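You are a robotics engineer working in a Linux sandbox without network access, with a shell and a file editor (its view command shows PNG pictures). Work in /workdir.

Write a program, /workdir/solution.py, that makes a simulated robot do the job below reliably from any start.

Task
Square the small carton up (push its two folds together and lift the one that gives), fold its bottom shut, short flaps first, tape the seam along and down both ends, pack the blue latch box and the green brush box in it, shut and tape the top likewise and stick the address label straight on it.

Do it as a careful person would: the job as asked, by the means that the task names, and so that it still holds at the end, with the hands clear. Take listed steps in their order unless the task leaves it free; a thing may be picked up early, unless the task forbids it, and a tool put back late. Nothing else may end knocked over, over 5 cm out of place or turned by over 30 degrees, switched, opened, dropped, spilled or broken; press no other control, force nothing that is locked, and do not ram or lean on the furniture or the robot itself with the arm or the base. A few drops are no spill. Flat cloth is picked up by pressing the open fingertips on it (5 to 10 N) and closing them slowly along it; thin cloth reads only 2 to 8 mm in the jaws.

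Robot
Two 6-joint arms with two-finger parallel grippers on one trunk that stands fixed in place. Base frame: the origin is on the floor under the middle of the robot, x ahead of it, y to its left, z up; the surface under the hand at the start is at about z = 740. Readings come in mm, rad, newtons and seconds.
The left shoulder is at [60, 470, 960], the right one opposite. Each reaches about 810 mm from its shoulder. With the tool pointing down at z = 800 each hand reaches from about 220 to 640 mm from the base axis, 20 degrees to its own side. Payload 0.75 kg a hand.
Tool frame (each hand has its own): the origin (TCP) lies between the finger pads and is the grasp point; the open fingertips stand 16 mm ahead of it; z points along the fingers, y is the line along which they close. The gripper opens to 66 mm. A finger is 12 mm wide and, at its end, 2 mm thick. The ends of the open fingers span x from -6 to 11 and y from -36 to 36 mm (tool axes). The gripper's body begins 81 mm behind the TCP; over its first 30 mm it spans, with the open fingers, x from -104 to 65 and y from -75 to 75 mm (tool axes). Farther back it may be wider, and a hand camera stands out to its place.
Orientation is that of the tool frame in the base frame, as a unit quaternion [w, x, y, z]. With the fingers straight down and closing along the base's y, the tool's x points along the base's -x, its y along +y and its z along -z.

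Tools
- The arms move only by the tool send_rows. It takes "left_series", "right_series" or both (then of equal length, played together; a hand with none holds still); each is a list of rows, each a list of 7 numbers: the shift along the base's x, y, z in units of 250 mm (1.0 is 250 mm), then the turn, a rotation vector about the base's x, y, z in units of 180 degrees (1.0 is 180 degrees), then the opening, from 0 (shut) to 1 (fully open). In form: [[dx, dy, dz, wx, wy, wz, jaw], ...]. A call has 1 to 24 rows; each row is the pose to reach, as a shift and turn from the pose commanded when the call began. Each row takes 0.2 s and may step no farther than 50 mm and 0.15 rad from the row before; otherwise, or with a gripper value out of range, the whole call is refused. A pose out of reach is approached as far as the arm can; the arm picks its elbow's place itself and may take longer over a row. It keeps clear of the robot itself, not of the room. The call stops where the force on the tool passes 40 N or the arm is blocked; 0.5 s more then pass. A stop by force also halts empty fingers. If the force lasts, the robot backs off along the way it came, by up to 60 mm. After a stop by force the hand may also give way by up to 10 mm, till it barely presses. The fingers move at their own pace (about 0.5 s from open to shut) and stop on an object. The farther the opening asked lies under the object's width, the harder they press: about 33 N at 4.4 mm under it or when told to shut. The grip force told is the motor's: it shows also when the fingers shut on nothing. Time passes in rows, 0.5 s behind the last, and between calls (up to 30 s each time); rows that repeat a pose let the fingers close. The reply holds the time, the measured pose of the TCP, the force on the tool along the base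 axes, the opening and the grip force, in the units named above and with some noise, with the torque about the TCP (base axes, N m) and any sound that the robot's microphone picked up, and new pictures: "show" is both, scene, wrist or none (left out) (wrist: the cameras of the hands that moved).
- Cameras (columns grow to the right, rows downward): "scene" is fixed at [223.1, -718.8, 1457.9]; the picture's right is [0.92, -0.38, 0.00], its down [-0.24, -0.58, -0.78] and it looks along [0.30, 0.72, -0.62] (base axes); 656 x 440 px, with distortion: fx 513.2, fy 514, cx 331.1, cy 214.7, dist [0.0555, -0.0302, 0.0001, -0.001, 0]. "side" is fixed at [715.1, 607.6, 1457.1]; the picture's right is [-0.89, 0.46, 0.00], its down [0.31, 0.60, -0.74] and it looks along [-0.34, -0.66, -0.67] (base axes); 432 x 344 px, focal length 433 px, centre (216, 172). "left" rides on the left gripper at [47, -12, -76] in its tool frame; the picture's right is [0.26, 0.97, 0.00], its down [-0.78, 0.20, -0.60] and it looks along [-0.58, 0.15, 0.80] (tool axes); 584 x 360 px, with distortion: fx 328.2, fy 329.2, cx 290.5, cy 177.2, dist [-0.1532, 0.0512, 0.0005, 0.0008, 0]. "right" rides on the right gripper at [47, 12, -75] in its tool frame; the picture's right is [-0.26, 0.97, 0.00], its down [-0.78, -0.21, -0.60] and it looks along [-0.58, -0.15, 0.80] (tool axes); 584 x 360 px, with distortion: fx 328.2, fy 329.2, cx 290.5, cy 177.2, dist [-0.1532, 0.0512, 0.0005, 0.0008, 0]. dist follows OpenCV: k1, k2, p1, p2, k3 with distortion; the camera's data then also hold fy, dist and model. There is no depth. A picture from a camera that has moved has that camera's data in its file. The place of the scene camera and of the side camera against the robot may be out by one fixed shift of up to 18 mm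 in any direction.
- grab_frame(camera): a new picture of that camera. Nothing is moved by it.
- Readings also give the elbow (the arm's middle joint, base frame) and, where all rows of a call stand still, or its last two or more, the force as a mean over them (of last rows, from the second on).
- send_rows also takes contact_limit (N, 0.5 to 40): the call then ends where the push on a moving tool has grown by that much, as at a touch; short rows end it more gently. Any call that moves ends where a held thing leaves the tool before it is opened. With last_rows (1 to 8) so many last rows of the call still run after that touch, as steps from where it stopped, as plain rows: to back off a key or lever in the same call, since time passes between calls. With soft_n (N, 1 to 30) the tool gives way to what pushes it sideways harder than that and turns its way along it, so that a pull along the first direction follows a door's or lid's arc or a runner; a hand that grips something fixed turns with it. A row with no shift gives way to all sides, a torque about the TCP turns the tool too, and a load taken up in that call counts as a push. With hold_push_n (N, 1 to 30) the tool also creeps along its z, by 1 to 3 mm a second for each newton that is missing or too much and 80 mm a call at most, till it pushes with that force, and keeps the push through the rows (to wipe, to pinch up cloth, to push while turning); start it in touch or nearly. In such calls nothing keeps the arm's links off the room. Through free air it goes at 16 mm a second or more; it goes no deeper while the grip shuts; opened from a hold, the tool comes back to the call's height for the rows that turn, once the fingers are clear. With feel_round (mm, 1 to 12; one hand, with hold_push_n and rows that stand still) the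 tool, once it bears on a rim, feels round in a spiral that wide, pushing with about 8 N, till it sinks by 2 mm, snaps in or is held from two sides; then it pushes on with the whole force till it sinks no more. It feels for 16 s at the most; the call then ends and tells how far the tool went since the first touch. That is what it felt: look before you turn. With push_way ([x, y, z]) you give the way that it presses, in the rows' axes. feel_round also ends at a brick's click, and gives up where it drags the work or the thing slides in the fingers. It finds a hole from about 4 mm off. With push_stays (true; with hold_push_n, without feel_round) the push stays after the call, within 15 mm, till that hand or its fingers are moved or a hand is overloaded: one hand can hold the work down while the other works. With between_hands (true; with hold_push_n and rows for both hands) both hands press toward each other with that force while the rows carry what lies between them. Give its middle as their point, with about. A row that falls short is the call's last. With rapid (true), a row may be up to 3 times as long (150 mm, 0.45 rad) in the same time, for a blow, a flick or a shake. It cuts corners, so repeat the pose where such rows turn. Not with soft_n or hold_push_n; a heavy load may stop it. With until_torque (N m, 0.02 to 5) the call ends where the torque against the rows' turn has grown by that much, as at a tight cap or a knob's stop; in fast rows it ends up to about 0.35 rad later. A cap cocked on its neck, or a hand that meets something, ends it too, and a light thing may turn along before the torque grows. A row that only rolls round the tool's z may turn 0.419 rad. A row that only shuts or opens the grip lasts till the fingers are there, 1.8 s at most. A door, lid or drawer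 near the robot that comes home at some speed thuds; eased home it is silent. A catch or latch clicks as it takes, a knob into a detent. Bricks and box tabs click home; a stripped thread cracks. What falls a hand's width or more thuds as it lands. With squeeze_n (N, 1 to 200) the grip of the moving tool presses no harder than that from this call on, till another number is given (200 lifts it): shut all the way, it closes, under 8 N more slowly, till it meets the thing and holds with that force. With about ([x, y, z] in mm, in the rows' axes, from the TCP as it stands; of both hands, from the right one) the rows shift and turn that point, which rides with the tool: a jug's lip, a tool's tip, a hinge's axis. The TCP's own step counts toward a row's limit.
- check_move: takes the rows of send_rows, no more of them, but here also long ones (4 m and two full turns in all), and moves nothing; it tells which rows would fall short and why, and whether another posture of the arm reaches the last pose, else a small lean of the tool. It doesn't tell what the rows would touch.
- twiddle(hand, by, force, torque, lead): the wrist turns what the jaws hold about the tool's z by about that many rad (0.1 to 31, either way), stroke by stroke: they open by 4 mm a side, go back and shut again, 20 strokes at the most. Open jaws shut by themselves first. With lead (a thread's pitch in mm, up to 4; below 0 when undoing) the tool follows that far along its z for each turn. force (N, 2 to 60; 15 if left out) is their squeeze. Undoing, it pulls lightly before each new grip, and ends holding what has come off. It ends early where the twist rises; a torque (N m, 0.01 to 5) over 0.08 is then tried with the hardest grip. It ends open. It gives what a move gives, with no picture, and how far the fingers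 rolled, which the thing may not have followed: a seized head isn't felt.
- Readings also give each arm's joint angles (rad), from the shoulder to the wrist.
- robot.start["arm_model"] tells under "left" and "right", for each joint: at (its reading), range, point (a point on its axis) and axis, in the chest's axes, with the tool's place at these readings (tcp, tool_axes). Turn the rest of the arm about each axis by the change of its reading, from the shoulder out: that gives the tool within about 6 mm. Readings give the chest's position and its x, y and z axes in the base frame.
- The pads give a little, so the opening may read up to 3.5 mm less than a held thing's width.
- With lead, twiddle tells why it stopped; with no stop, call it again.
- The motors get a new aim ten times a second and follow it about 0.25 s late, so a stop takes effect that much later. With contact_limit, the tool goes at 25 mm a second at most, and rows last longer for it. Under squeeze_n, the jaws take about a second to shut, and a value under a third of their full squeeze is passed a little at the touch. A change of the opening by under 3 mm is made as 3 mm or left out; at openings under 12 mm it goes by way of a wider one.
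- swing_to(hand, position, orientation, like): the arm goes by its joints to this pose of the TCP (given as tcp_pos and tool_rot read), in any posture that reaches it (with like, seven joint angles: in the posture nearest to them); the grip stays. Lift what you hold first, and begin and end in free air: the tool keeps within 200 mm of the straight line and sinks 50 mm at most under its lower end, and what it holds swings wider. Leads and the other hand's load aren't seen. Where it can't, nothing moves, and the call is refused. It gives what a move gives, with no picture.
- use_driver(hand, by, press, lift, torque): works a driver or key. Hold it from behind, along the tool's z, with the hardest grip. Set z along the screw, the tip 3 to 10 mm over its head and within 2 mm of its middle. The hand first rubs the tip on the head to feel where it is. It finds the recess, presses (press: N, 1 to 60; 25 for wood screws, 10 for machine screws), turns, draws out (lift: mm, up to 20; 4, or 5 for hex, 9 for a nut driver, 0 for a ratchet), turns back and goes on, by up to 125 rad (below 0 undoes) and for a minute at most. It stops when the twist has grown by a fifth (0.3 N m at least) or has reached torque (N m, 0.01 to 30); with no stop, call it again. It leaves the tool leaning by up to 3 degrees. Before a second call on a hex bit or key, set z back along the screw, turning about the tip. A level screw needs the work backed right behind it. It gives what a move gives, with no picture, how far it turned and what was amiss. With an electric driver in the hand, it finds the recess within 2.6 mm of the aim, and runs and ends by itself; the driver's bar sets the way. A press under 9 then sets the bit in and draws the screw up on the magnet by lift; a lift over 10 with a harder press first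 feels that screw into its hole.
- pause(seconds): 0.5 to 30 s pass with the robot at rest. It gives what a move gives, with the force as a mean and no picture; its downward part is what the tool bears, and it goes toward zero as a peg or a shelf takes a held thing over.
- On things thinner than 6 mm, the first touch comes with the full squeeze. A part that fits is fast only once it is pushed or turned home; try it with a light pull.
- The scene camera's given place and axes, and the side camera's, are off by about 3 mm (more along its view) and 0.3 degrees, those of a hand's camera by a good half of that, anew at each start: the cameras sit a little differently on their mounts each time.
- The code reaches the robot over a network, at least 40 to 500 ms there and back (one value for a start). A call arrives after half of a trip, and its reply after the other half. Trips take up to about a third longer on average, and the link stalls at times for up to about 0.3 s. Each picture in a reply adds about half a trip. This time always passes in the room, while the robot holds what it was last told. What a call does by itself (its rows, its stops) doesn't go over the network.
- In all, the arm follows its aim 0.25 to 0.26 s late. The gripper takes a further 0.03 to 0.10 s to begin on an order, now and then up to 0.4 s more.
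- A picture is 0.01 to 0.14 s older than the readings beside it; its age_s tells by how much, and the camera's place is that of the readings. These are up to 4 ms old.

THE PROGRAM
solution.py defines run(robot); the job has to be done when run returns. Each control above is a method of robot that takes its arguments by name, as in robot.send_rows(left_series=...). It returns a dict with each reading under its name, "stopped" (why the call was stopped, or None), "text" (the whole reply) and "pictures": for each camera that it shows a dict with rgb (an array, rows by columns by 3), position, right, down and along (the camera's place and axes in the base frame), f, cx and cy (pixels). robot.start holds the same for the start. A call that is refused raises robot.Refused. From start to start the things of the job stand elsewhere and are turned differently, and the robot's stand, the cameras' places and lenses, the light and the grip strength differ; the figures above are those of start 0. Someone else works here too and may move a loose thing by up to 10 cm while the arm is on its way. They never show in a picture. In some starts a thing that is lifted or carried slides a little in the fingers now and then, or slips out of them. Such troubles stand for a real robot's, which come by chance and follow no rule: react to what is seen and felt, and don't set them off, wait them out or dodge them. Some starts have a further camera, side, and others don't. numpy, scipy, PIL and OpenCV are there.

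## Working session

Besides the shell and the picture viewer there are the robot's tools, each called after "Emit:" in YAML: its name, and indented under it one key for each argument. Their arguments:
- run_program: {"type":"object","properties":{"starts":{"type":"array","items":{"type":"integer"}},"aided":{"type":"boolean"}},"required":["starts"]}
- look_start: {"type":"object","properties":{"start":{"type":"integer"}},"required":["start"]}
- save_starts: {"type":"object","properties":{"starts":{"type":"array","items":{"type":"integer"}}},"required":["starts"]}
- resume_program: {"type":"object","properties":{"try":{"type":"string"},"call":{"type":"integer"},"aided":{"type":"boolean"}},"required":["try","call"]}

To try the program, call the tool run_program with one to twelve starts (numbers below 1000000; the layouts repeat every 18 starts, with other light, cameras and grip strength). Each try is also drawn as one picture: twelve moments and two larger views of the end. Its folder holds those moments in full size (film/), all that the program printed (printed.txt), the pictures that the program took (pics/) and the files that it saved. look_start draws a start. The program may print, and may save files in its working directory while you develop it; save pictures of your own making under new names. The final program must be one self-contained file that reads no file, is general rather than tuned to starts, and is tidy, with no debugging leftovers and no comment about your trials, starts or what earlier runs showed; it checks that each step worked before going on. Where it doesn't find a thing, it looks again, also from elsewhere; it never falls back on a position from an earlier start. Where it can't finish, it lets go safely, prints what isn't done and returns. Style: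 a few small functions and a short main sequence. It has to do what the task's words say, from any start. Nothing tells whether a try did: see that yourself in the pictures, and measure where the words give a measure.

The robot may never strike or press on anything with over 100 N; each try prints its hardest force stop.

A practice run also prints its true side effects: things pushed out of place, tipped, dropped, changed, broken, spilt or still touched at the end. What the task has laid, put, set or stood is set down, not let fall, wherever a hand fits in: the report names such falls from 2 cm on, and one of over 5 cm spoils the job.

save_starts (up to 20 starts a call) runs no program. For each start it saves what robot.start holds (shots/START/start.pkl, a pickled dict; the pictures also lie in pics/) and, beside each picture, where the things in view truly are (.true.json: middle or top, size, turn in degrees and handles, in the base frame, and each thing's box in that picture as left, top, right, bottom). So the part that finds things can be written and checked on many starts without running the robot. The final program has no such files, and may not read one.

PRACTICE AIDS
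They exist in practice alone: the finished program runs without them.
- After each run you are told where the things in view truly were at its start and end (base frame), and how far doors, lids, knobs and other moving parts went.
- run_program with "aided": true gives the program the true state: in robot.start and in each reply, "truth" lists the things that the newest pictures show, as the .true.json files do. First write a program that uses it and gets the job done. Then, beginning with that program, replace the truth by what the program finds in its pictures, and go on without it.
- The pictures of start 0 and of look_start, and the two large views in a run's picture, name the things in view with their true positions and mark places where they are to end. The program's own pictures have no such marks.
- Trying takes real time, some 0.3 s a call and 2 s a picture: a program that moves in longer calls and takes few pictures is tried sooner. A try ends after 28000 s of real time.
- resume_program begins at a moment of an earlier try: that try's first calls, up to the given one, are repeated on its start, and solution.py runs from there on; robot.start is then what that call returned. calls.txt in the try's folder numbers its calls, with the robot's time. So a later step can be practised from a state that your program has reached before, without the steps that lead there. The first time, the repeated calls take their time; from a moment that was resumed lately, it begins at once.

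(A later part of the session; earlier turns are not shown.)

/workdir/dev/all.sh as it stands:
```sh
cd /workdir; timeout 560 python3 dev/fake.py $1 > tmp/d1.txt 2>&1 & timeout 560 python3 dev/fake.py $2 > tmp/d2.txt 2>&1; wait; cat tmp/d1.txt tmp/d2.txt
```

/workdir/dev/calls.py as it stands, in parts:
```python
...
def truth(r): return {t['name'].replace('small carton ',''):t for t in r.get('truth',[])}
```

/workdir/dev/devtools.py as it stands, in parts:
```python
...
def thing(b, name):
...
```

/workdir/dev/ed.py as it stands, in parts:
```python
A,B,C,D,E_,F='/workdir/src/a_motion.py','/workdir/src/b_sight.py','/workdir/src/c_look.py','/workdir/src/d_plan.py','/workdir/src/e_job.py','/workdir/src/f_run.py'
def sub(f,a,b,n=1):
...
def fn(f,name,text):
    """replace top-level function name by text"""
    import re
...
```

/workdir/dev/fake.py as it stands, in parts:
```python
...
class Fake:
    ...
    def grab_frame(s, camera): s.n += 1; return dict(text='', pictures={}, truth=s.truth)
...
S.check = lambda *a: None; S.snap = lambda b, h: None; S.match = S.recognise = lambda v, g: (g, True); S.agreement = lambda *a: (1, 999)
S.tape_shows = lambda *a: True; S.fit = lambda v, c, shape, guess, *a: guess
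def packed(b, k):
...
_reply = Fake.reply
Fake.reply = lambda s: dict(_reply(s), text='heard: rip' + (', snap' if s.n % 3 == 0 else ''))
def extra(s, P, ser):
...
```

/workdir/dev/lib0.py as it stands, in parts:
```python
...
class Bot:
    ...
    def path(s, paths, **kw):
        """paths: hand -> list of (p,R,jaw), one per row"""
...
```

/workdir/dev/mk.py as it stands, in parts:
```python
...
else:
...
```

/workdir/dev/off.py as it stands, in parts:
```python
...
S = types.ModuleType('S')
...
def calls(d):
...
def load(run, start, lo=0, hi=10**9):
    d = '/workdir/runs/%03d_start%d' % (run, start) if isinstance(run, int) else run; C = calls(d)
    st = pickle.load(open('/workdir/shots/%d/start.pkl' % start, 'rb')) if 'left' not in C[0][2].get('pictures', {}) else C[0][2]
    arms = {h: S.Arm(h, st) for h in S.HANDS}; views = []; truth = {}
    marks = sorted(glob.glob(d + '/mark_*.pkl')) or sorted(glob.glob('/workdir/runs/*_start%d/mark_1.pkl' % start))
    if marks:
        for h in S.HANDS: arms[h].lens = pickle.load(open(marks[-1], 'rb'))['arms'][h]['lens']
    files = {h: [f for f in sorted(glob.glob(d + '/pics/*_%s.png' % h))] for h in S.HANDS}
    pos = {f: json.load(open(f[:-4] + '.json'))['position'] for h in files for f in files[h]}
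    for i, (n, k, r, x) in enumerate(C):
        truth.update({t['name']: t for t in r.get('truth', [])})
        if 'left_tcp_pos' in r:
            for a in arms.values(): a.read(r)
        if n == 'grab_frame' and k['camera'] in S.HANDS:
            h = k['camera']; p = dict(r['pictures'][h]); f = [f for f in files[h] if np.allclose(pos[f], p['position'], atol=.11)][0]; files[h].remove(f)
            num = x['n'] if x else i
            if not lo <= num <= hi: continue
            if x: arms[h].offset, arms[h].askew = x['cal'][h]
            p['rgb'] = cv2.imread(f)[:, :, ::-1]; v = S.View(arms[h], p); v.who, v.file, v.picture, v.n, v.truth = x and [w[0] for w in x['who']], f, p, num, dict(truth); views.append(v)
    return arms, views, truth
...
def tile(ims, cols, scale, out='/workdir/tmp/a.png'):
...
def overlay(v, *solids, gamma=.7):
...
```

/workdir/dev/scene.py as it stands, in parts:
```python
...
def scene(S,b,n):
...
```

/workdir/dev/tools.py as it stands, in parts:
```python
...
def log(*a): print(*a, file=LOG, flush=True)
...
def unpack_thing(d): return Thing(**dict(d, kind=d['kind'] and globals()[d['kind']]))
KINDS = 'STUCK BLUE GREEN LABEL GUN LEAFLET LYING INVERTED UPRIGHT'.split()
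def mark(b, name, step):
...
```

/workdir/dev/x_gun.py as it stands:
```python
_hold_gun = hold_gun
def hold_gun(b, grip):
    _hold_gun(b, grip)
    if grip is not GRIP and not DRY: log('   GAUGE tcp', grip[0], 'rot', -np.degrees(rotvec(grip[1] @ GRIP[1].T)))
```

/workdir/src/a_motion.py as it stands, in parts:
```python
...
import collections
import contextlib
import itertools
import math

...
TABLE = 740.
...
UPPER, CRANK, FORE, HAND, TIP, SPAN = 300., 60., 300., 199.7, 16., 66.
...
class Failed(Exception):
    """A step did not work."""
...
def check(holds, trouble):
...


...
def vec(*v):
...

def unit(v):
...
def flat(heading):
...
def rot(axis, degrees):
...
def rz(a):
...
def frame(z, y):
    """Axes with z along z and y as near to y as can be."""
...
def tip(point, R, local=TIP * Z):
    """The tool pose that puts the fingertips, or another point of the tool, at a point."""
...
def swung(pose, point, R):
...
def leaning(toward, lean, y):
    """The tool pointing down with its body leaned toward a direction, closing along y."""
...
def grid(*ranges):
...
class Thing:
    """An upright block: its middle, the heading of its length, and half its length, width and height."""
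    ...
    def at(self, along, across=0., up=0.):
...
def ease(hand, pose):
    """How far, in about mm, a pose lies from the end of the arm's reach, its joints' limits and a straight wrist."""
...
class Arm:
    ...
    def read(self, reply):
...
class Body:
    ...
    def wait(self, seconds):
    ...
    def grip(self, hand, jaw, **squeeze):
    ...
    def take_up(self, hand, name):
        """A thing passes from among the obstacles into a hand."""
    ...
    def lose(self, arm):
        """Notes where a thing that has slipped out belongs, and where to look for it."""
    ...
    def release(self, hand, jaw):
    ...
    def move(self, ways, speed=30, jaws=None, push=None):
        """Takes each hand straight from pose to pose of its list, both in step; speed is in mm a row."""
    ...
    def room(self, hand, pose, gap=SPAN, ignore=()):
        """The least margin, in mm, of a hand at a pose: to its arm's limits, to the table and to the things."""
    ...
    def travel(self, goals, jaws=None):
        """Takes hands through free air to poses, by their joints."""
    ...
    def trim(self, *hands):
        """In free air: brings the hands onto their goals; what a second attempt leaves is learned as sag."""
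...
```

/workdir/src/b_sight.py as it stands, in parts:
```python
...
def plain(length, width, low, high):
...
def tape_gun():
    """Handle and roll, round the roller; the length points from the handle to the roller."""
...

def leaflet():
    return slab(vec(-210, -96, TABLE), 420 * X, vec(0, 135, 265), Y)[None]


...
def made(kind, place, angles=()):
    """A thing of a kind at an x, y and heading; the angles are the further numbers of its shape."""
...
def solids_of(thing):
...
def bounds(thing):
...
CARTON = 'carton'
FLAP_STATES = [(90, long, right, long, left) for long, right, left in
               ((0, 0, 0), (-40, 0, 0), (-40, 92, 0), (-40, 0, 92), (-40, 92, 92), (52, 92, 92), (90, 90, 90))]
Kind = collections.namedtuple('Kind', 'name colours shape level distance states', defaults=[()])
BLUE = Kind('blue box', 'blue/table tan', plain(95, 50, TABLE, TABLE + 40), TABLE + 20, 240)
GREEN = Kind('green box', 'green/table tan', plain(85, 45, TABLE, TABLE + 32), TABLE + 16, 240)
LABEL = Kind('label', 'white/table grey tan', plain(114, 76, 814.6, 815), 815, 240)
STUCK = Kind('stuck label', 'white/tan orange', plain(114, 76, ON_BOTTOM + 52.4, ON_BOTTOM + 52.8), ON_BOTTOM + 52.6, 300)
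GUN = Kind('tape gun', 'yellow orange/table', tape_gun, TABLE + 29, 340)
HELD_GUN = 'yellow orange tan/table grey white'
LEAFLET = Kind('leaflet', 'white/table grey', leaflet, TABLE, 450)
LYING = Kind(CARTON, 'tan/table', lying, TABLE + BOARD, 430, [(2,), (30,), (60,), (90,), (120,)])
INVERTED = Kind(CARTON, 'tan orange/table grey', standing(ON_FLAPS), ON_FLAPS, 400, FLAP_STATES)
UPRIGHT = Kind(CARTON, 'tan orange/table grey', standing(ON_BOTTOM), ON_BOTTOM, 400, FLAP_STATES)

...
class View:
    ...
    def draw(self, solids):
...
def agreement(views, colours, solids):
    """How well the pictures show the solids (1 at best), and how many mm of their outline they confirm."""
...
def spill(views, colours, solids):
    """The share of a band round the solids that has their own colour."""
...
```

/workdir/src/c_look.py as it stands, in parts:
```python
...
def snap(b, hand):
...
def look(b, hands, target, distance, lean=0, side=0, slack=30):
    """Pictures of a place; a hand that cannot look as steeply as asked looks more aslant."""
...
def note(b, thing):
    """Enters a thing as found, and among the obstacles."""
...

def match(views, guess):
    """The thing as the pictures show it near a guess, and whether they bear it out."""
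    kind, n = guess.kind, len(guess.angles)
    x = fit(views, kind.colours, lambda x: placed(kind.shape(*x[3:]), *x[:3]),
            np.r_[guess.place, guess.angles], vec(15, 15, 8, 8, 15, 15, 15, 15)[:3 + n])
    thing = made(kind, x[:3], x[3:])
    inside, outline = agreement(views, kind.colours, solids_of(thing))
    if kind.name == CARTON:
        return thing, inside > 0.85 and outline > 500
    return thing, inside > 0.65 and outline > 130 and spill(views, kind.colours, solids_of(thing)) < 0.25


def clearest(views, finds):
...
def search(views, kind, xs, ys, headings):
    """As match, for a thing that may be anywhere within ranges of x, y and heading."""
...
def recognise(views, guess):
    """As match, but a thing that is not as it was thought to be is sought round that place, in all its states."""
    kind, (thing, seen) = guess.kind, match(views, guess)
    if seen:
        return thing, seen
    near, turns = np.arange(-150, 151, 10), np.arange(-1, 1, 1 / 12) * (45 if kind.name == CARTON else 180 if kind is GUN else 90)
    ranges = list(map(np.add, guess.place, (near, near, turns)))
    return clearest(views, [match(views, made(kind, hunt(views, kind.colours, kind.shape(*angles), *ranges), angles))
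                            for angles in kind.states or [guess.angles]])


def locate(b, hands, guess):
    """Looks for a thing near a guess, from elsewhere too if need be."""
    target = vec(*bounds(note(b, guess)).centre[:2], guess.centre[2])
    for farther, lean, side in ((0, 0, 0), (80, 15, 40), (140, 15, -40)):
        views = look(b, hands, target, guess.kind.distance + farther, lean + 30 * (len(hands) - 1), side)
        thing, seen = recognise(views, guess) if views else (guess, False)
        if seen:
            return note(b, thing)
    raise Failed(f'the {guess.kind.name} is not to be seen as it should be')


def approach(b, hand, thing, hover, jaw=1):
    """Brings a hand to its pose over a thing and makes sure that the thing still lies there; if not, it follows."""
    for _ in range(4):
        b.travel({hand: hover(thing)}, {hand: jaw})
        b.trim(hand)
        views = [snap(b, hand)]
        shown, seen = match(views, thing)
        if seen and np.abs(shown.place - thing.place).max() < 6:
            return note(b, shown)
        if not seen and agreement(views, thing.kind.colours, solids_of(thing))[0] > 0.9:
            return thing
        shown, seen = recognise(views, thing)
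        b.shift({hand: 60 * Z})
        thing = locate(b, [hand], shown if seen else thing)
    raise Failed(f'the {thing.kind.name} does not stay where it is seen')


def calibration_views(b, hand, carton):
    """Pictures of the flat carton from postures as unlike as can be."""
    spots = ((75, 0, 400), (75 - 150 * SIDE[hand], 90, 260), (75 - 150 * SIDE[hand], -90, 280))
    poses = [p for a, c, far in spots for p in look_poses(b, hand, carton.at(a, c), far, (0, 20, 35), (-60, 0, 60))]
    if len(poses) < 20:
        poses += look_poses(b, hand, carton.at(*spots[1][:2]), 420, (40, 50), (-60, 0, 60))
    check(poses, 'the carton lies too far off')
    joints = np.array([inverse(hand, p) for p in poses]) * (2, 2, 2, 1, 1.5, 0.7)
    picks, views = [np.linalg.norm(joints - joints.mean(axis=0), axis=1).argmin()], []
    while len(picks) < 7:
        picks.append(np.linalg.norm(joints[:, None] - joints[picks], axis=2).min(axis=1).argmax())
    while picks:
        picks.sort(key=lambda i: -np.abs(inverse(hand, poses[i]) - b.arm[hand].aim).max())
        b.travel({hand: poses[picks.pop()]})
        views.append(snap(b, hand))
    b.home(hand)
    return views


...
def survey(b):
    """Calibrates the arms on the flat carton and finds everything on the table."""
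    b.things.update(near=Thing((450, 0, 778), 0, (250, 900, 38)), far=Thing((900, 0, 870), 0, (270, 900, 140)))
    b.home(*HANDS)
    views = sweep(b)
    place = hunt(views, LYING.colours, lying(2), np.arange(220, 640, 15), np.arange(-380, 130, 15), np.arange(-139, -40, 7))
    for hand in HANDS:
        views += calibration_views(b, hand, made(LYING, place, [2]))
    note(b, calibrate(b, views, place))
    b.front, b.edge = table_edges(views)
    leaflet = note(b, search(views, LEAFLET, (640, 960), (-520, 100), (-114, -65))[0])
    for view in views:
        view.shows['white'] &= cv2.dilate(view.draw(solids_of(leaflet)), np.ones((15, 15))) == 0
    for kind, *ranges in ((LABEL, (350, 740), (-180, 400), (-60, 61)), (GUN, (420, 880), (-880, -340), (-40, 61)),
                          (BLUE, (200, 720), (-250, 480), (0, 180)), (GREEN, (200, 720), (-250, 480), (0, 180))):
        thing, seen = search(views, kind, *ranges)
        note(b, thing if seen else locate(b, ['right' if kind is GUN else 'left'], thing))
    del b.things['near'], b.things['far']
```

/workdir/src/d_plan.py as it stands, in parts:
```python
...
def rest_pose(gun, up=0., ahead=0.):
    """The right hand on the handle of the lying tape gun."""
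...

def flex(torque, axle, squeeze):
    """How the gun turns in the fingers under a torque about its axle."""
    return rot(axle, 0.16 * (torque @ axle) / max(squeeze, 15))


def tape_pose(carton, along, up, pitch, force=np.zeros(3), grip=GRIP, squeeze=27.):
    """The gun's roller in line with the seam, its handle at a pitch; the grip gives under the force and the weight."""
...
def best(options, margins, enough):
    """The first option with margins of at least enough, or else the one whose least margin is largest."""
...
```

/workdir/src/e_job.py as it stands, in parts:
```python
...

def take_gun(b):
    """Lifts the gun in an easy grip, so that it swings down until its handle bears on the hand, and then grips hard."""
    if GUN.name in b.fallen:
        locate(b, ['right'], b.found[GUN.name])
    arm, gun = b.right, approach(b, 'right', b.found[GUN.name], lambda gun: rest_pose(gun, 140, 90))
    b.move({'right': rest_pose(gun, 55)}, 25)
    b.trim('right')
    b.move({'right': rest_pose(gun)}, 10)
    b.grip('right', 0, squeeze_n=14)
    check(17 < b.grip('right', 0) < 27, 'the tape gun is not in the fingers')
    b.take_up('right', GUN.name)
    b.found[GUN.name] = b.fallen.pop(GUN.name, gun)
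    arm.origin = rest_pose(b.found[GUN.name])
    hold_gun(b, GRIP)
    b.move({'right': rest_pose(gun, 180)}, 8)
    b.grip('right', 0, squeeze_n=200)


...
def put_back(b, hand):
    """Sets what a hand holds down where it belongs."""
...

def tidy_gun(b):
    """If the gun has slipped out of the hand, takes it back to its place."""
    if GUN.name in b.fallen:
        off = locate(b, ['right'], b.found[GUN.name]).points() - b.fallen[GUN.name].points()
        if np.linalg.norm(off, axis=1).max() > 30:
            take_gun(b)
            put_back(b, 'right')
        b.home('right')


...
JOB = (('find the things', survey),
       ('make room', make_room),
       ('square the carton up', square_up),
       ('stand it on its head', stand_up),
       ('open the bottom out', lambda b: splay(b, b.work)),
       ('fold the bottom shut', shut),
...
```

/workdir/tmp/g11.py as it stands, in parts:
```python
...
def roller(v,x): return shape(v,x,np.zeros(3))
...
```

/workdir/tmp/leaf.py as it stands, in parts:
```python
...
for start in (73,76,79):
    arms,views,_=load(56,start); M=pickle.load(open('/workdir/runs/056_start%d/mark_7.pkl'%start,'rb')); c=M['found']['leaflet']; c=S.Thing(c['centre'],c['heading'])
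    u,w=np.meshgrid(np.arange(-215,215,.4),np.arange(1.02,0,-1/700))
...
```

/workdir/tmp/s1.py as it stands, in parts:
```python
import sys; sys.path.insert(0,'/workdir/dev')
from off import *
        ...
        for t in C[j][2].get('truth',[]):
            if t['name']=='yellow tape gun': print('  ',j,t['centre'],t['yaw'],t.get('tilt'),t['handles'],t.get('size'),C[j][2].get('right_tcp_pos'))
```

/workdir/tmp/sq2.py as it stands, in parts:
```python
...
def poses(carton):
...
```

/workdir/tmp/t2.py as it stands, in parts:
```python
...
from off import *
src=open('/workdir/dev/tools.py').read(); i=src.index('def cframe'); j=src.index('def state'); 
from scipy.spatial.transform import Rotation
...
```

View /workdir/tmp/a.png

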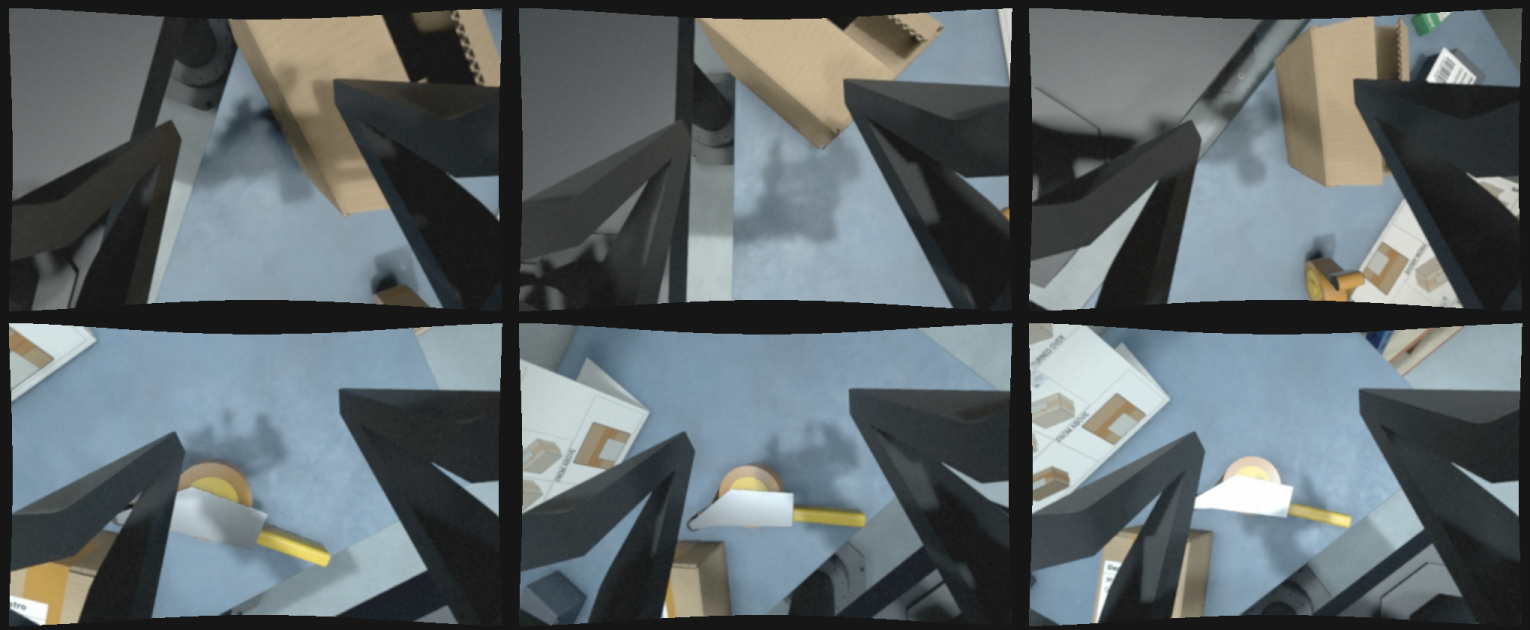

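```bash
cd /workdir && python3 - <<'E'
import sys; sys.path.insert(0,'/workdir/dev')
from ed import *
sub(A,"import contextlib\n","import contextlib\nimport copy\n")
sub(B,"Kind = collections.namedtuple('Kind', 'name colours shape level distance states', defaults=[()])","Kind = collections.namedtuple('Kind', 'name colours shape level distance states like', defaults=[(), ()])")
sub(B,"plain(114, 76, 814.6, 815), 815, 240)","plain(114, 76, 814.6, 815), 815, 240, like=['leaflet'])")
sub(B,"GUN = Kind('tape gun', 'yellow orange/table', tape_gun, TABLE + 29, 340)","""GUN = Kind('tape gun', 'yellow orange tan/table', tape_gun, TABLE + 29, 340, like=['leaflet', CARTON])
OVERTURNED = GUN._replace(shape=lambda: toppled(180, -3))
ON_ROLL, ON_ROLLER = GUN._replace(shape=lambda: toppled(-90, 21)), GUN._replace(shape=lambda: toppled(90, 0))""")
sub(B,"def leaflet():",'''def toppled(roll, rise):
    """The gun rolled about its length, with its roller's end raised."""
    solids = (tape_gun() - 769 * Z) @ (rot(Y, -rise) @ rot(X, roll)).T
    return solids + (TABLE - solids[..., 2].min()) * Z


def leaflet():''')
sub(C,"def match(views, guess):",'''def apart(b, views, kind):
    """The pictures without the known things whose colours are like those of a kind."""
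    views = [copy.copy(view) for view in views]
    for view, name in itertools.product(views, kind.like):
        clear = cv2.dilate(view.draw(solids_of(b.found[name])), np.ones((15, 15))) == 0
        view.shows = {colour: mask & clear for colour, mask in view.shows.items()}
    return views


def match(views, guess):''')
sub(C,"recognise(views, guess) if views else","recognise(apart(b, views, guess.kind), guess) if views else")
sub(C,"        views = [snap(b, hand)]\n","        views = apart(b, [snap(b, hand)], thing.kind)\n")
sub(C,"""    leaflet = note(b, search(views, LEAFLET, (640, 960), (-520, 100), (-114, -65))[0])
    for view in views:
        view.shows['white'] &= cv2.dilate(view.draw(solids_of(leaflet)), np.ones((15, 15))) == 0
""","""    note(b, search(views, LEAFLET, (640, 960), (-520, 100), (-114, -65))[0])
""")
sub(C,"thing, seen = search(views, kind, *ranges)","thing, seen = search(apart(b, views, kind), kind, *ranges)")
E
cat > tmp/s2.py <<'E'
import sys; sys.path.insert(0,'/workdir/dev')
from off import *
import types
def unp(d): return S.Thing(**dict(d,kind=d['kind'] and getattr(S,d['kind'])))
def gun_true(t):
    h=t['yaw']; return np.r_[np.array(t['centre'][:2])-(S.rz(np.radians(h))@[-141.5,50.5,0])[:2],h]
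if __name__=='__main__':
  OLD=S.GUN._replace(colours='yellow orange/table')
  for run,s in [(56,s) for s in range(72,82)]+[(55,s) for s in (55,56,60,63,64)]:
    d='/workdir/runs/%03d_start%d'%(run,s); arms,views,truth=load(run,s); marks=sorted((pickle.load(open(f,'rb')) for f in glob.glob(d+'/mark_*.pkl')),key=lambda m:m['n']); out=[]
    for v in views:
        if 'take_gun' not in v.who: continue
        m=[m for m in marks if m['n']<=v.n][-1]; b=types.SimpleNamespace(found={k:unp(t) for k,t in m['found'].items()}); T=gun_true(v.truth['yellow tape gun']); r=[]
        for kind,vs in ((OLD,[v]),(S.GUN,S.apart(b,[v],S.GUN))):
            t,seen=S.match(vs,S.made(kind,T+(3,-3,1))); e=t.at(-190,-31)-S.made(kind,T).at(-190,-31)
            r.append('%s%d,%d,%.0f/%d/%.2f'%('' if seen else 'X',*e[:2],t.heading-T[2],S.agreement(vs,kind.colours,S.solids_of(t))[1],S.spill(vs,kind.colours,S.solids_of(t))))
        out.append(' > '.join(r))
    print(s,' | '.join(out[:4]))
E
python3 tmp/s2.py
```

```text
72 X0,1,1/42/0.02 > 5,5,1/539/0.01 | 0,0,-0/189/0.03 > 5,4,0/553/0.04 | X0,1,1/56/0.01 > 5,4,1/511/0.01 | X2,3,1/63/0.00 > 5,4,1/378/0.01
73 X3,6,1/77/0.01 > 2,5,1/504/0.02 | X3,6,1/126/0.01 > 3,5,1/490/0.02 | X2,-6,1/0/0.16 > 0,7,0/560/0.05 | 4,6,1/308/0.03 > 2,6,1/714/0.04
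74 0,5,-0/350/0.02 > -7,0,0/637/0.00 | -9,0,-0/357/0.01 > -7,0,0/609/0.00
75 1,6,0/287/0.02 > 3,6,0/581/0.03 | X0,6,0/105/0.02 > -1,7,-0/602/0.04 | 2,6,-0/469/0.03 > 0,7,0/770/0.04 | 1,6,1/308/0.02 > 2,5,1/581/0.02
76 7,3,1/189/0.00 > 6,1,1/539/0.01 | 8,4,1/147/0.00 > 5,2,1/532/0.00 | 6,1,0/189/0.02 > 3,2,1/546/0.07 | 5,2,1/161/0.02 > 6,2,1/644/0.02
77 -4,0,0/357/0.00 > -5,0,1/392/0.00 | -3,1,0/322/0.00 > -5,0,-0/434/0.00 | -3,1,-1/217/0.00 > -9,2,-1/679/0.04 | -4,1,-0/343/0.00 > -5,0,0/434/0.00
78 3,4,1/301/0.01 > 1,3,1/588/0.02 | 1,3,0/315/0.00 > 1,3,1/511/0.01 | 4,3,-1/259/0.01 > 1,4,-0/504/0.03 | 2,4,1/273/0.01 > 2,4,0/616/0.03
79 2,0,0/294/0.00 > 0,0,0/378/0.01 | 3,0,0/280/0.01 > 1,0,0/546/0.06 | 1,0,1/294/0.02 > 2,0,1/609/0.03 | 1,0,0/315/0.00 > 1,-1,0/588/0.01
80 -3,0,1/392/0.01 > -2,0,1/490/0.01 | -4,0,1/357/0.00 > -4,0,1/525/0.00 | -4,0,0/364/0.00 > -3,0,0/490/0.01 | X-1,-1,-1/63/0.00 > -5,0,0/581/0.07
81 14,3,0/252/0.07 > 6,4,1/469/0.00 | 14,4,1/217/0.07 > 5,4,1/476/0.01 | X4,3,-1/49/0.02 > 3,6,0/665/0.04 | 6,4,-1/448/0.01 > 5,5,1/812/0.04
55 3,2,1/322/0.00 > 1,1,1/462/0.01 | 3,1,1/294/0.00 > 2,0,1/574/0.01 | 3,0,0/182/0.01 > 0,3,0/574/0.04 | 2,2,1/287/0.00 > 2,1,1/490/0.01
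56 -4,1,0/259/0.02 > -5,0,0/651/0.03 | -5,0,-1/266/0.01 > -5,0,-0/609/0.01 | -4,0,1/329/0.00 > -4,0,1/609/0.01
60 -1,0,0/315/0.01 > -1,0,1/588/0.01 | -2,0,-0/322/0.00 > -1,0,0/595/0.01 | 1,1,-0/273/0.01 > -2,1,-1/560/0.04 | 1,2,0/245/0.00 > -1,0,0/623/0.03
63 6,4,1/308/0.02 > 7,4,1/546/0.03 | 7,4,0/280/0.02 > 4,5,0/623/0.04 | 7,4,1/315/0.01 > 6,3,1/539/0.02 | 6,3,1/357/0.00 > 6,3,1/525/0.01
64 5,-3,1/133/0.12 > -8,-2,1/455/0.01 | -2,-1,0/133/0.02 > -8,-1,0/427/0.01 | 4,-2,0/133/0.12 > -8,-1,0/483/0.00
```

```bash
cd /workdir && python3 - <<'E'
import sys; sys.path.insert(0,'/workdir/dev')
from ed import *
sub(C,"def calibration_views(",'''def find_gun(b):
    """Finds the fallen gun, however it lies, round where it was last."""
    middle, views = np.clip(b.found[GUN.name].centre, (430, -520, TABLE), (560, -50, TABLE)), []
    for spot in ((-80, -170, 0), (110, -120, 0), (-20, 130, 0)):
        views += look(b, ['right'], middle + spot, 470, 10 * b.tries)
    for reach in (400, 220):
        shown, (x, y, _) = apart(b, views, GUN), middle
        gun, _ = clearest(shown, [search(shown, kind, (x - reach, x + reach), (y - reach, y + reach), (-180, 180))
                                  for kind in (GUN, OVERTURNED, ON_ROLL, ON_ROLLER)])
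        middle = bounds(note(b, gun)).centre
        views += look(b, ['right'], middle, 330, 15, 90 - reach / 3)
    return locate(b, ['right'], gun)


def calibration_views(''')
sub(C,"180 if kind is GUN else 90","180 if kind.name == GUN.name else 90")
sub(D,"def flex(",'''def handle_pose(gun, side, rise=0., up=0.):
    """The right hand on the end of the gun's handle, closing either way round, with that end raised about the roller."""
    pose = solids_of(gun)[-1, :4].mean(axis=0) + 25 * gun.along + (3 + up) * Z, leaning(-gun.along, 32, side * gun.across)
    return swung(pose, gun.centre, rot(gun.across, -rise))[0], pose[1]


def flex(''')
sub(E_,"def take_gun(b):",'''def topple_gun(b, gun):
    """Pushes the gun over from standing on edge, toward the side that it should lie on."""
    def beside(out, up):
        return {'right': tip(reel.mean(axis=0) + out * face + up * Z, leaning(face, 20, flip * gun.along))}

    reel = solids_of(gun)[0]
    face, flip = unit(reel[1] - reel[0]), np.sign(gun.along[1] * (reel[1] - reel[0])[0] or 1)
    b.travel(beside(55, 110), {'right': 0})
    b.move(beside(55, 20), 15)
    b.move(beside(-25, 28), 5)
    b.move(beside(0, 130), 15)


def turn_gun_over(b, gun):
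    """Lifts the overturned gun by the end of its handle until it hangs, and lays it down the other way, at its place."""
    def both_ends(side):
        return (b.room('right', handle_pose(*p), SPAN, [GUN.name]) for p in ((gun, side), (gun, side, 70), (home, -side, 60), (home, -side)))

    arm, home = b.right, b.fallen[GUN.name]
    side, _ = best((1, -1), both_ends, 50)
    b.travel({'right': handle_pose(gun, side, 0, 70)}, {'right': 1})
    b.trim('right')
    b.move({'right': handle_pose(gun, side)}, 10)
    check(15 < b.grip('right', 0) < 27, 'the tape gun is not in the fingers')
    b.take_up('right', GUN.name)
    arm.load, arm.origin = grid((-60, 60), (-60, 60), (290,)), handle_pose(home, -side)
    b.move({'right': [handle_pose(gun, side, rise, rise / 1.2) for rise in (25, 50, 75)]}, 10)
    b.travel({'right': handle_pose(home, -side, 65, 70)})
    b.move({'right': [handle_pose(home, -side, rise) for rise in (60, 40, 20, 0)]}, 8)
    b.release('right', 1)
    b.move({'right': handle_pose(home, -side, 0, 100)}, 15)
    note(b, home)


def right_gun(b):
    """Finds the fallen gun and gets it to lie as it should."""
    for _ in range(4):
        gun = find_gun(b)
        if gun.kind is GUN:
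            return gun
        (turn_gun_over if gun.kind is OVERTURNED else topple_gun)(b, gun)
    raise Failed('the tape gun does not lie on its side again')


def take_gun(b):''')
sub(E_,"""        locate(b, ['right'], b.found[GUN.name])
    arm, gun = b.right, approach""","""        right_gun(b)
    arm, gun = b.right, approach""")
fn(E_,'tidy_gun','''
def tidy_gun(b):
    """If the gun has slipped out of the hand, takes it back to its place."""
    if GUN.name in b.fallen:
        take_gun(b)
        put_back(b, 'right')
        b.home('right')
''')
sub('/workdir/dev/tools.py',"KINDS = 'STUCK BLUE","KINDS = 'OVERTURNED ON_ROLL ON_ROLLER STUCK BLUE")
E
cat > tmp/s3.py <<'E'
import sys; sys.path.insert(0,'/workdir/dev'); sys.path.insert(0,'/workdir/tmp')
from s2 import *
ims=[]
for run,s,lo,hi in ((53,34,220,262),(56,77,590,612)):
    d='/workdir/runs/%03d_start%d'%(run,s); arms,views,truth=load(run,s,lo,hi); vs=[v for v in views if v.arm.hand=='right'][-3:]
    marks=sorted((pickle.load(open(f,'rb')) for f in glob.glob(d+'/mark_*.pkl')),key=lambda m:m['n']); m=[m for m in marks if m['n']<=lo][-1]
    b=types.SimpleNamespace(found={k:unp(t) for k,t in m['found'].items()}); shown=S.apart(b,vs,S.GUN); t0=time.time(); F=[]
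    for k in ('GUN','OVERTURNED','ON_ROLL','ON_ROLLER'):
        f=S.search(shown,getattr(S,k),(100,900),(-800,0),(-180,180)); F.append(f); print(s,k,f[0].place,f[1],S.agreement(shown,S.GUN.colours,S.solids_of(f[0])),S.spill(shown,S.GUN.colours,S.solids_of(f[0])))
    print(time.time()-t0,truth['yellow tape gun']['yaw']); g=S.clearest(shown,F)[0]; ims+=[overlay(v,S.solids_of(g)) for v in vs]
tile(ims,3,.75)
E
python3 tmp/s3.py
```

```text
34 GUN [ 526.2 -394.5 -150.6] True (np.float32(0.8212655), np.int64(175)) 0.015237526142814461
34 OVERTURNED [ 562.  -480.  -164.5] True (np.float32(0.8225755), np.int64(189)) 0.00893189430591738
34 ON_ROLL [ 554.2 -345.2  137.1] True (np.float32(0.8730362), np.int64(245)) 0.009995654063450673
34 ON_ROLLER [ 550.6 -312.2  126.4] True (np.float32(0.8795027), np.int64(217)) 0.0013729977116704805
42.11302971839905 131.0
77 GUN [ 329.5 -448.6 -108.3] True (np.float32(0.75241876), np.int64(588)) 0.0011005502751375688
77 OVERTURNED [ 462.  -257.2   39.5] True (np.float32(0.87811714), np.int64(1211)) 0.0010691823899371068
77 ON_ROLL [ 495.5 -369.6   19.6] False (np.float32(0.4357058), np.int64(1050)) 0.030994009047560826
77 ON_ROLLER [ 523.  -360.5   19.3] False (np.float32(0.33903396), np.int64(861)) 0.05088179218303146
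41.86218857765198 39.0
```

View /workdir/tmp/a.png

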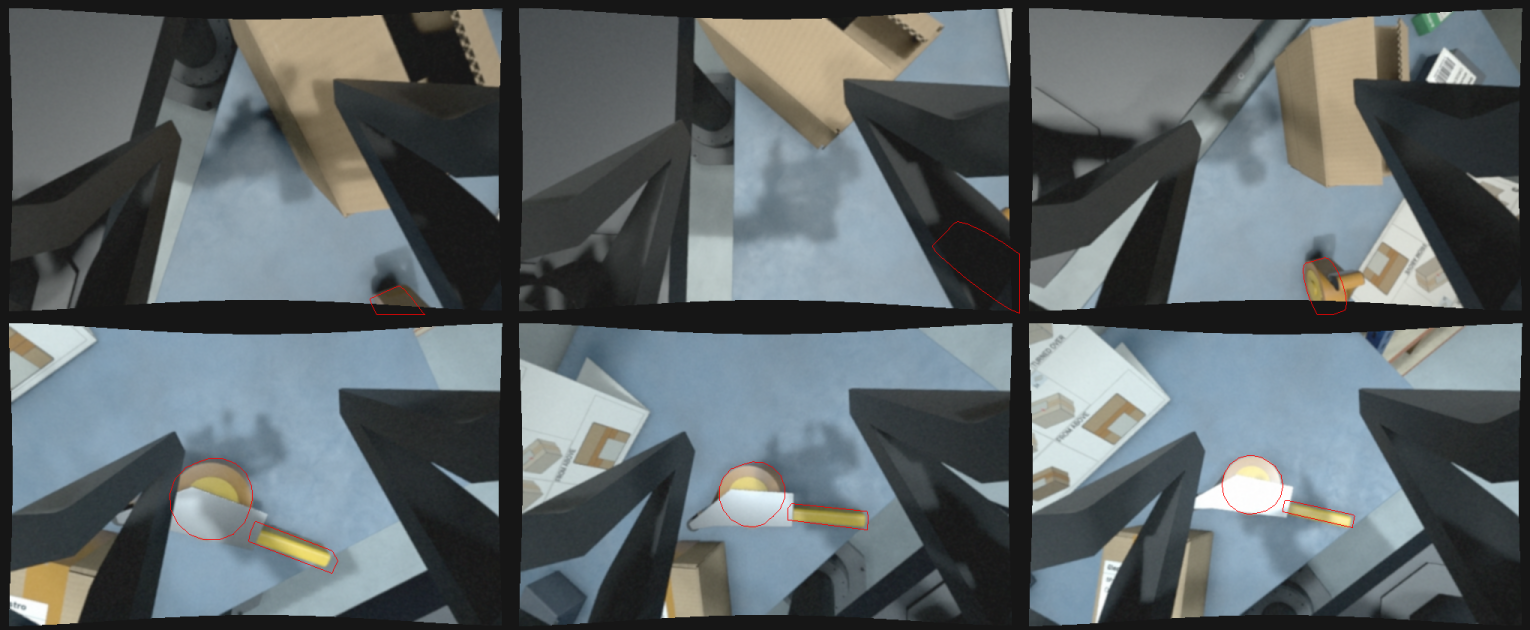

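```bash
cd /workdir && python3 - <<'E'
import sys; sys.path.insert(0,'/workdir/dev')
from ed import *
sub(B,"'name colours shape level distance states like', defaults=[(), ()])","'name colours shape level distance states outline like', defaults=[(), 130, ()])")
sub(B,"TABLE + 29, 340, like=","TABLE + 29, 340, outline=280, like=")
sub(B,"(90,), (120,)])","(90,), (120,)], 500)")
sub(B,"ON_FLAPS, 400, FLAP_STATES)","ON_FLAPS, 400, FLAP_STATES, 500)")
sub(B,"ON_BOTTOM, 400, FLAP_STATES)","ON_BOTTOM, 400, FLAP_STATES, 500)")
sub(C,"""    if kind.name == CARTON:
        return thing, inside > 0.85 and outline > 500
    return thing, inside > 0.65 and outline > 130 and spill(views, kind.colours, solids_of(thing)) < 0.25""","""    filled = inside > 0.85 if kind.name == CARTON else inside > 0.65 and spill(views, kind.colours, solids_of(thing)) < 0.25
    return thing, filled and outline > kind.outline""")
fn(E_,'topple_gun','''
def topple_gun(b, gun):
    """Pushes the gun over from standing on edge, toward the side that it should lie on."""
    def beside(side, out, up):
        return tip(reel.mean(axis=0) + out * face + up * Z, leaning(face, 20, side * gun.along))

    reel = solids_of(gun)[0]
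    face = unit(reel[1] - reel[0])
    side, _ = best((1, -1), lambda side: [b.room('right', beside(side, 55, 20), 0, [GUN.name])], 50)
    b.travel({'right': beside(side, 55, 110)}, {'right': 0})
    b.move({'right': beside(side, 55, 20)}, 15)
    b.move({'right': beside(side, -25, 28)}, 5)
    b.move({'right': beside(side, 0, 130)}, 15)
''')
sub(C,"for reach in (400, 220):","for reach in (360, 220):")
from off import *
ids={}
for s in (73,74,75,76,77,79):
    C_=calls('/workdir/runs/056_start%d'%s); ids[s]=[round(v) for v in C_[0][2]['left_tcp_pos']+C_[0][2]['right_tcp_pos']]
print(ids)
open('/workdir/dev/x_drop.py','w').write(open('/workdir/dev/x_gun.py').read()+'''
IDS = %r
def drop_step(seed):
    def step(b):
        if b.tries == 0:
            rng = np.random.default_rng(seed); take_gun(b)
            c = made(INVERTED, (370 + rng.uniform(-20, 20), -150 + rng.uniform(-40, 0), 137 + rng.uniform(-10, 10)), [90])
            p = (rng.uniform(-230, -150), rng.uniform(-70, 30), rng.uniform(60, 135)); pose = tape_pose(c, *p)
            pose = swung(pose, pose[0], rot(c.along, rng.choice([0, 0, -20, 15]))); log('DROP', np.round(p))
            b.travel({'right': pose}); b.grip('right', 1); b.wait(1.5); r = b.robot.grab_frame(camera='scene')
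            t = b.robot.truth['yellow tape gun']; log('DROPPED', t['centre'], t['yaw'], t['tilt'])
            b.lose(b.right)
        tidy_gun(b); t = b.robot.truth['yellow tape gun']; log('TIDIED', t['centre'], t['yaw'], t['tilt'])
    return step
_begin = begin
def begin(robot):
    global JOB
    me = np.r_[robot.start['left_tcp_pos'], robot.start['right_tcp_pos']]
    for s, p in IDS.items():
        if np.abs(me - p).max() < 1.1: JOB = JOB[:1] + (('plan', lambda b: (setattr(b, 'work', b.found[CARTON]), setattr(b, 'packing', b.found[CARTON]))),) + tuple(('drop', drop_step(10 * s + i)) for i in range(6))
    return _begin(robot)
'''%ids)
E
X=dev/x_gun.py python3 dev/mk.py 15 3 && bash dev/all.sh 0,4 2,7
```

```text
{73: [361, 210, 975, 335, -114, 1002], 74: [290, 1, 1062, 341, -361, 1068], 75: [378, 178, 983, 383, -168, 984], 76: [350, 49, 976, 437, -327, 1015], 77: [353, 224, 1055, 327, -135, 991], 79: [353, 30, 1009, 387, -302, 1024]}
Traceback (most recent call last):
  File "/workdir/dev/fake.py", line 74, in <module>
    S.HOLD=3; S.run(f); S.spy = lambda: None; b = S.B0
              ~~~~~^^^
  File "/workdir/solution.py", line 1958, in run
    try: JOB[i][1](b); break
         ~~~~~~~~~^^^
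  File "/workdir/solution.py", line 1730, in tape
    take_gun(b)
    ~~~~~~~~^^^
  File "/workdir/solution.py", line 1579, in take_gun
    arm, gun = b.right, approach(b, 'right', b.found[GUN.name], lambda gun: rest_pose(gun, 140, 90))
                        ~~~~~~~~^^^^^^^^^^^^^^^^^^^^^^^^^^^^^^^^^^^^^^^^^^^^^^^^^^^^^^^^^^^^^^^^^^^^
  File "/workdir/solution.py", line 824, in approach
    views = apart(b, [snap(b, hand)], thing.kind)
  File "/workdir/solution.py", line 770, in apart
    clear = cv2.dilate(view.draw(solids_of(b.found[name])), np.ones((15, 15))) == 0
                       ^^^^^^^^^
AttributeError: 'NoneType' object has no attribute 'draw'
Traceback (most recent call last):
  File "/workdir/dev/fake.py", line 74, in <module>
    S.HOLD=3; S.run(f); S.spy = lambda: None; b = S.B0
              ~~~~~^^^
  File "/workdir/solution.py", line 1958, in run
    try: JOB[i][1](b); break
         ~~~~~~~~~^^^
  File "/workdir/solution.py", line 1730, in tape
    take_gun(b)
    ~~~~~~~~^^^
  File "/workdir/solution.py", line 1579, in take_gun
    arm, gun = b.right, approach(b, 'right', b.found[GUN.name], lambda gun: rest_pose(gun, 140, 90))
                        ~~~~~~~~^^^^^^^^^^^^^^^^^^^^^^^^^^^^^^^^^^^^^^^^^^^^^^^^^^^^^^^^^^^^^^^^^^^^
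  File "/workdir/solution.py", line 824, in approach
    views = apart(b, [snap(b, hand)], thing.kind)
  File "/workdir/solution.py", line 770, in apart
    clear = cv2.dilate(view.draw(solids_of(b.found[name])), np.ones((15, 15))) == 0
                       ^^^^^^^^^
AttributeError: 'NoneType' object has no attribute 'draw'
```

```bash
cd /workdir && sed -i 's/^S.tape_shows = lambda \*a: True;/S.apart = lambda b, v, k: v; S.tape_shows = lambda *a: True;/' dev/fake.py && sed -i "s/text='heard: rip' + (', snap'/text='heard: rip' + (', snap'/" dev/fake.py && X=dev/x_gun.py python3 dev/mk.py 15 3 && bash dev/all.sh 0,4 2,7; cat > tmp/dg.py <<'E'
import sys; sys.path.insert(0,'/workdir/dev')
from fake import *
def test(b):
    home=b.found[S.GUN.name]
    for kind in (S.OVERTURNED,S.ON_ROLL):
      for h in range(0,360,60):
        b.fallen[S.GUN.name]=home; c=S.vec(480,-400,0)+150*S.flat(h); g=S.note(b,S.made(kind,(*c[:2],h))); f.tag='%s%d'%('O' if kind is S.OVERTURNED else 'E',h); f.W={}
        (S.turn_gun_over if kind is S.OVERTURNED else S.topple_gun)(b,g); print(f.tag,{k.split(':',1)[1]:v for k,v in f.W.items() if 'tape gun' not in k}); b.home('right')
f=Fake(1); f.extra=extra; S.JOB=(('find',lambda b:(scene(S,b,1),b.home(*S.HANDS),setattr(b,'work',b.found['carton']),test(b))),); S.RESUME=None; S.run(f)
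E
python3 tmp/dg.py
```

```text
0 1213 s, 415 calls W [ 370. -115.  137.] P [350. -35.] 6:put_back1622:rreach=4 8:turn_over1762:r tape gun=4 13:put_back1622:rreach=2 14:peel_label1793:l feeder=2
4 1172 s, 400 calls W [ 390. -115.  137.] P [390.  -5.] 2:raise_fold1370:l feeder=3 2:raise_fold1370:ltable=1 2:raise_fold1372:ltable=1 6:put_back1622:rreach=4 13:put_back1622:rreach=1 14:peel_label1793:l feeder=4
2 1213 s, 409 calls W [ 320. -115.  144.] P [320. -55.] 3:stand_up1426:rplinth=2 6:put_back1622:rreach=4 6:put_back1622:rq5=1 8:turn_over1767:lq4=1 8:turn_over1767:lq6=1 10:set_box1255:lreach=2 13:hold_down1649:lplinth=2 14:peel_label1793:r feeder=8 14:stick_label1831:lreach=4 14:stick_label1832:lreach=4
7 1172 s, 399 calls W [ 330. -155.  144.] P [310. -75.] 2:raise_fold1370:l feeder=6 2:raise_fold1372:l feeder=7 2:raise_fold1374:l feeder=5 3:stand_up1426:rplinth=4 3:stand_up1427:rplinth=4 3:stand_up1431:rplinth=1 5:fold_short_flaps1493:lreach=4 5:fold_short_flaps1494:lreach=4 5:fold_short_flaps1495:lreach=4 5:crease1476:lreach=4 5:fold_short_flaps1499:lreach=4 5:fold_short_flaps1500:lreach=2 5:push1469:lreach=4 5:crease1484:lreach=4 5:fold_short_flaps1502:lreach=4 5:fold_long_flaps1509:lreach=4 8:turn_over1767:lq4=1 8:turn_over1767:lq6=1 8:turn_over1770:lsing=0 10:set_box1255:lreach=4 10:set_box1263:lreach=0 10:pack1321:lreach=0 13:start_tape1658:r leaflet 2=4 13:start_tape1658:r leaflet 1=0 13:start_tape1659:r leaflet 2=3 13:start_tape1659:r leaflet 1=0 14:peel_label1793:l feeder=2 14:stick_label1825:lplinth=2
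O0 {'turn_gun_over1551:rsing': 2, 'turn_gun_over1553:rsing': 2, 'turn_gun_over1557:rsing': 3, 'turn_gun_over1557:r leaflet 0': 41, 'turn_gun_over1557:rq6': 1, 'turn_gun_over1557:r leaflet 1': 11, 'turn_gun_over1558:rq6': 3, 'turn_gun_over1558:r leaflet 0': 41, 'turn_gun_over1558:r leaflet 1': 30, 'turn_gun_over1558:r leaflet 2': 39, 'turn_gun_over1558:rreach': 4, 'turn_gun_over1559:rsing': 5, 'turn_gun_over1559:rq6': 1, 'turn_gun_over1560:rq6': 1, 'turn_gun_over1561:rsing': 5}
O60 {'turn_gun_over1557:r leaflet 0': 34, 'turn_gun_over1557:r leaflet 1': 11, 'turn_gun_over1558:r leaflet 0': 28, 'turn_gun_over1558:r leaflet 1': 32, 'turn_gun_over1558:rreach': 4, 'turn_gun_over1559:rsing': 5, 'turn_gun_over1559:rq6': 1, 'turn_gun_over1560:rq6': 1, 'turn_gun_over1561:rsing': 5}
O120 {'turn_gun_over1558:rq5': 8, 'turn_gun_over1558:rreach': 4, 'turn_gun_over1559:rsing': 5, 'turn_gun_over1559:rq6': 1, 'turn_gun_over1560:rq6': 1, 'turn_gun_over1561:rsing': 5}
O180 {'turn_gun_over1551:rreach': 4, 'turn_gun_over1551:r leaflet 1': 2, 'turn_gun_over1551:rq2': 0, 'turn_gun_over1553:rreach': 4, 'turn_gun_over1553:r leaflet 1': 15, 'turn_gun_over1554:rreach': 4, 'turn_gun_over1554:r leaflet 1': 14, 'turn_gun_over1557:rreach': 4, 'turn_gun_over1557:rq5': 1, 'turn_gun_over1558:rq5': 5, 'turn_gun_over1559:rsing': 5, 'turn_gun_over1559:rq6': 1, 'turn_gun_over1560:rq6': 1, 'turn_gun_over1561:rsing': 5}
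O240 {'turn_gun_over1559:rsing': 5, 'turn_gun_over1559:rq6': 1, 'turn_gun_over1560:rq6': 1, 'turn_gun_over1561:rsing': 5}
O300 {'turn_gun_over1559:rsing': 5, 'turn_gun_over1559:rq6': 1, 'turn_gun_over1560:rq6': 1, 'turn_gun_over1561:rsing': 5}
E0 {}
E60 {}
E120 {}
E180 {}
E240 {}
E300 {}
```

```bash
cd /workdir && python3 - <<'E'
import sys; sys.path.insert(0,'/workdir/dev')
from ed import *
fn(D,'handle_pose','''
def handle_pose(gun, side, rise=0., up=0.):
    """The right hand on the end of the gun's handle, closing either way round, with that end raised about the roller."""
    point = solids_of(gun)[-1, :4].mean(axis=0) + 25 * gun.along + 3 * Z - gun.centre
    return gun.centre + rot(gun.across, -rise) @ point + up * Z, leaning(-gun.along, 10 + 0.4 * rise, side * gun.across)


def dangle_pose(gun, side):
    """The same grip, with the gun hanging straight down."""
    return vec(*handle_pose(gun, side, 50)[0][:2], TABLE + 315), frame(-Z, side * gun.across)
''')
fn(E_,'turn_gun_over','''
def turn_gun_over(b, gun):
    """Lifts the overturned gun by the end of its handle until it hangs, and lays it down the other way, at its place."""
    arm, home = b.right, b.fallen[GUN.name]
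    side, _ = best((1, -1), lambda s: (ease('right', pose) for pose in (handle_pose(gun, s), handle_pose(home, -s))), 50)
    b.travel({'right': handle_pose(gun, side, 0, 70)}, {'right': 1})
    b.trim('right')
    b.move({'right': handle_pose(gun, side)}, 10)
    check(15 < b.grip('right', 0) < 27, 'the tape gun is not in the fingers')
    b.take_up('right', GUN.name)
    arm.load, arm.origin = grid((-50, 50), (-50, 50), [285]), handle_pose(home, -side)
    b.move({'right': [handle_pose(gun, side, *p) for p in ((25, 10), (45, 30), (50, 70))] + [dangle_pose(gun, side)]}, 10)
    b.travel({'right': dangle_pose(home, -side)})
    b.move({'right': [handle_pose(home, -side, *p) for p in ((55, 60), (58, 0), (40, 0), (20, 0), (0, 0))]}, 8)
    b.release('right', 1)
    b.move({'right': handle_pose(home, -side, 0, 100)}, 15)
    note(b, home)
''')
E
X=dev/x_gun.py python3 dev/mk.py 15 3; python3 tmp/dg.py | sed 's/turn_gun_over//g' | head -6
```

```text
O0 {'1559:rq6': 1, '1560:rq6': 1}
O60 {}
O120 {}
O180 {'1553:r leaflet 1': 14, '1555:r leaflet 1': 22, '1555:r leaflet 0': 10, '1556:r leaflet 1': 22, '1559:r leaflet 1': 16, '1559:rreach': 4, '1559:rq5': 1}
O240 {}
O300 {}
```

```bash
cd /workdir && python3 - <<'E'
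import sys; sys.path.insert(0,'/workdir/dev')
from ed import *
sub(E_,"""    side, _ = best((1, -1), lambda s: (ease('right', pose) for pose in (handle_pose(gun, s), handle_pose(home, -s))), 50)
""","""    side = free_side(b, lambda side: [handle_pose(gun, side), handle_pose(home, -side)])
""")
sub(E_,"""    side, _ = best((1, -1), lambda side: [b.room('right', beside(side, 55, 20), 0, [GUN.name])], 50)
""","""    side = free_side(b, lambda side: [beside(side, 55, 20), beside(side, -25, 28)])
""")
sub(E_,"def topple_gun(",'''def free_side(b, poses):
    """The way round in which the right hand has more room at the fallen gun."""
    side, margin = best((1, -1), lambda side: (b.room('right', pose, SPAN, [GUN.name]) for pose in poses(side)), 50)
    check(margin > -5, 'the tape gun has fallen out of reach')
    return side


def topple_gun(''')
sub(E_,"""        if gun.kind is GUN:
            return gun
""","""        if gun.kind is GUN:
            return free_side(b, lambda _: [rest_pose(gun)])
""")
E
X=dev/x_gun.py python3 dev/mk.py 15 3; bash dev/all.sh 1,3,5,6,8,9,10 11,12,13,14,15,16,17 | python3 -c "
import sys,re
for l in sys.stdin:
    h=l.split(' P ')[0]; w=re.findall(r'(\d+:[a-z_]+)\d+:([a-z0-9 ]+=\d+)',l)
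    print(h,[a+' '+b for a,b in w if 'leaflet' in b or 'tape' in a or a.endswith('hold_down')])
"
```

```text
1 1211 s, 415 calls W [ 370. -115.  137.] ['6:is_taped rq6=1', '13:is_taped rq6=1']
3 1144 s, 391 calls W [ 360. -115.  137.] ['6:start_tape r leaflet 0=0', '13:start_tape r leaflet 0=17', '13:start_tape r leaflet 0=17', '13:start_tape r leaflet 0=14', '13:start_tape r leaflet 0=2']
5 1129 s, 386 calls W [ 370. -115.  137.] []
6 1200 s, 409 calls W [ 370. -125.  137.] []
8 1158 s, 391 calls W [ 370. -115.  137.] []
9 1176 s, 401 calls W [ 370. -115.  137.] []
10 1216 s, 410 calls W [ 360. -115.  137.] []
11 1201 s, 409 calls W [ 370. -115.  137.] []
12 1185 s, 406 calls W [ 370. -115.  137.] []
13 1150 s, 391 calls W [ 370. -115.  137.] []
14 1191 s, 406 calls W [ 370. -115.  137.] []
15 1145 s, 391 calls W [ 370. -115.  137.] []
16 1141 s, 388 calls W [ 370. -115.  137.] []
17 1142 s, 388 calls W [ 390. -115.  137.] []
```

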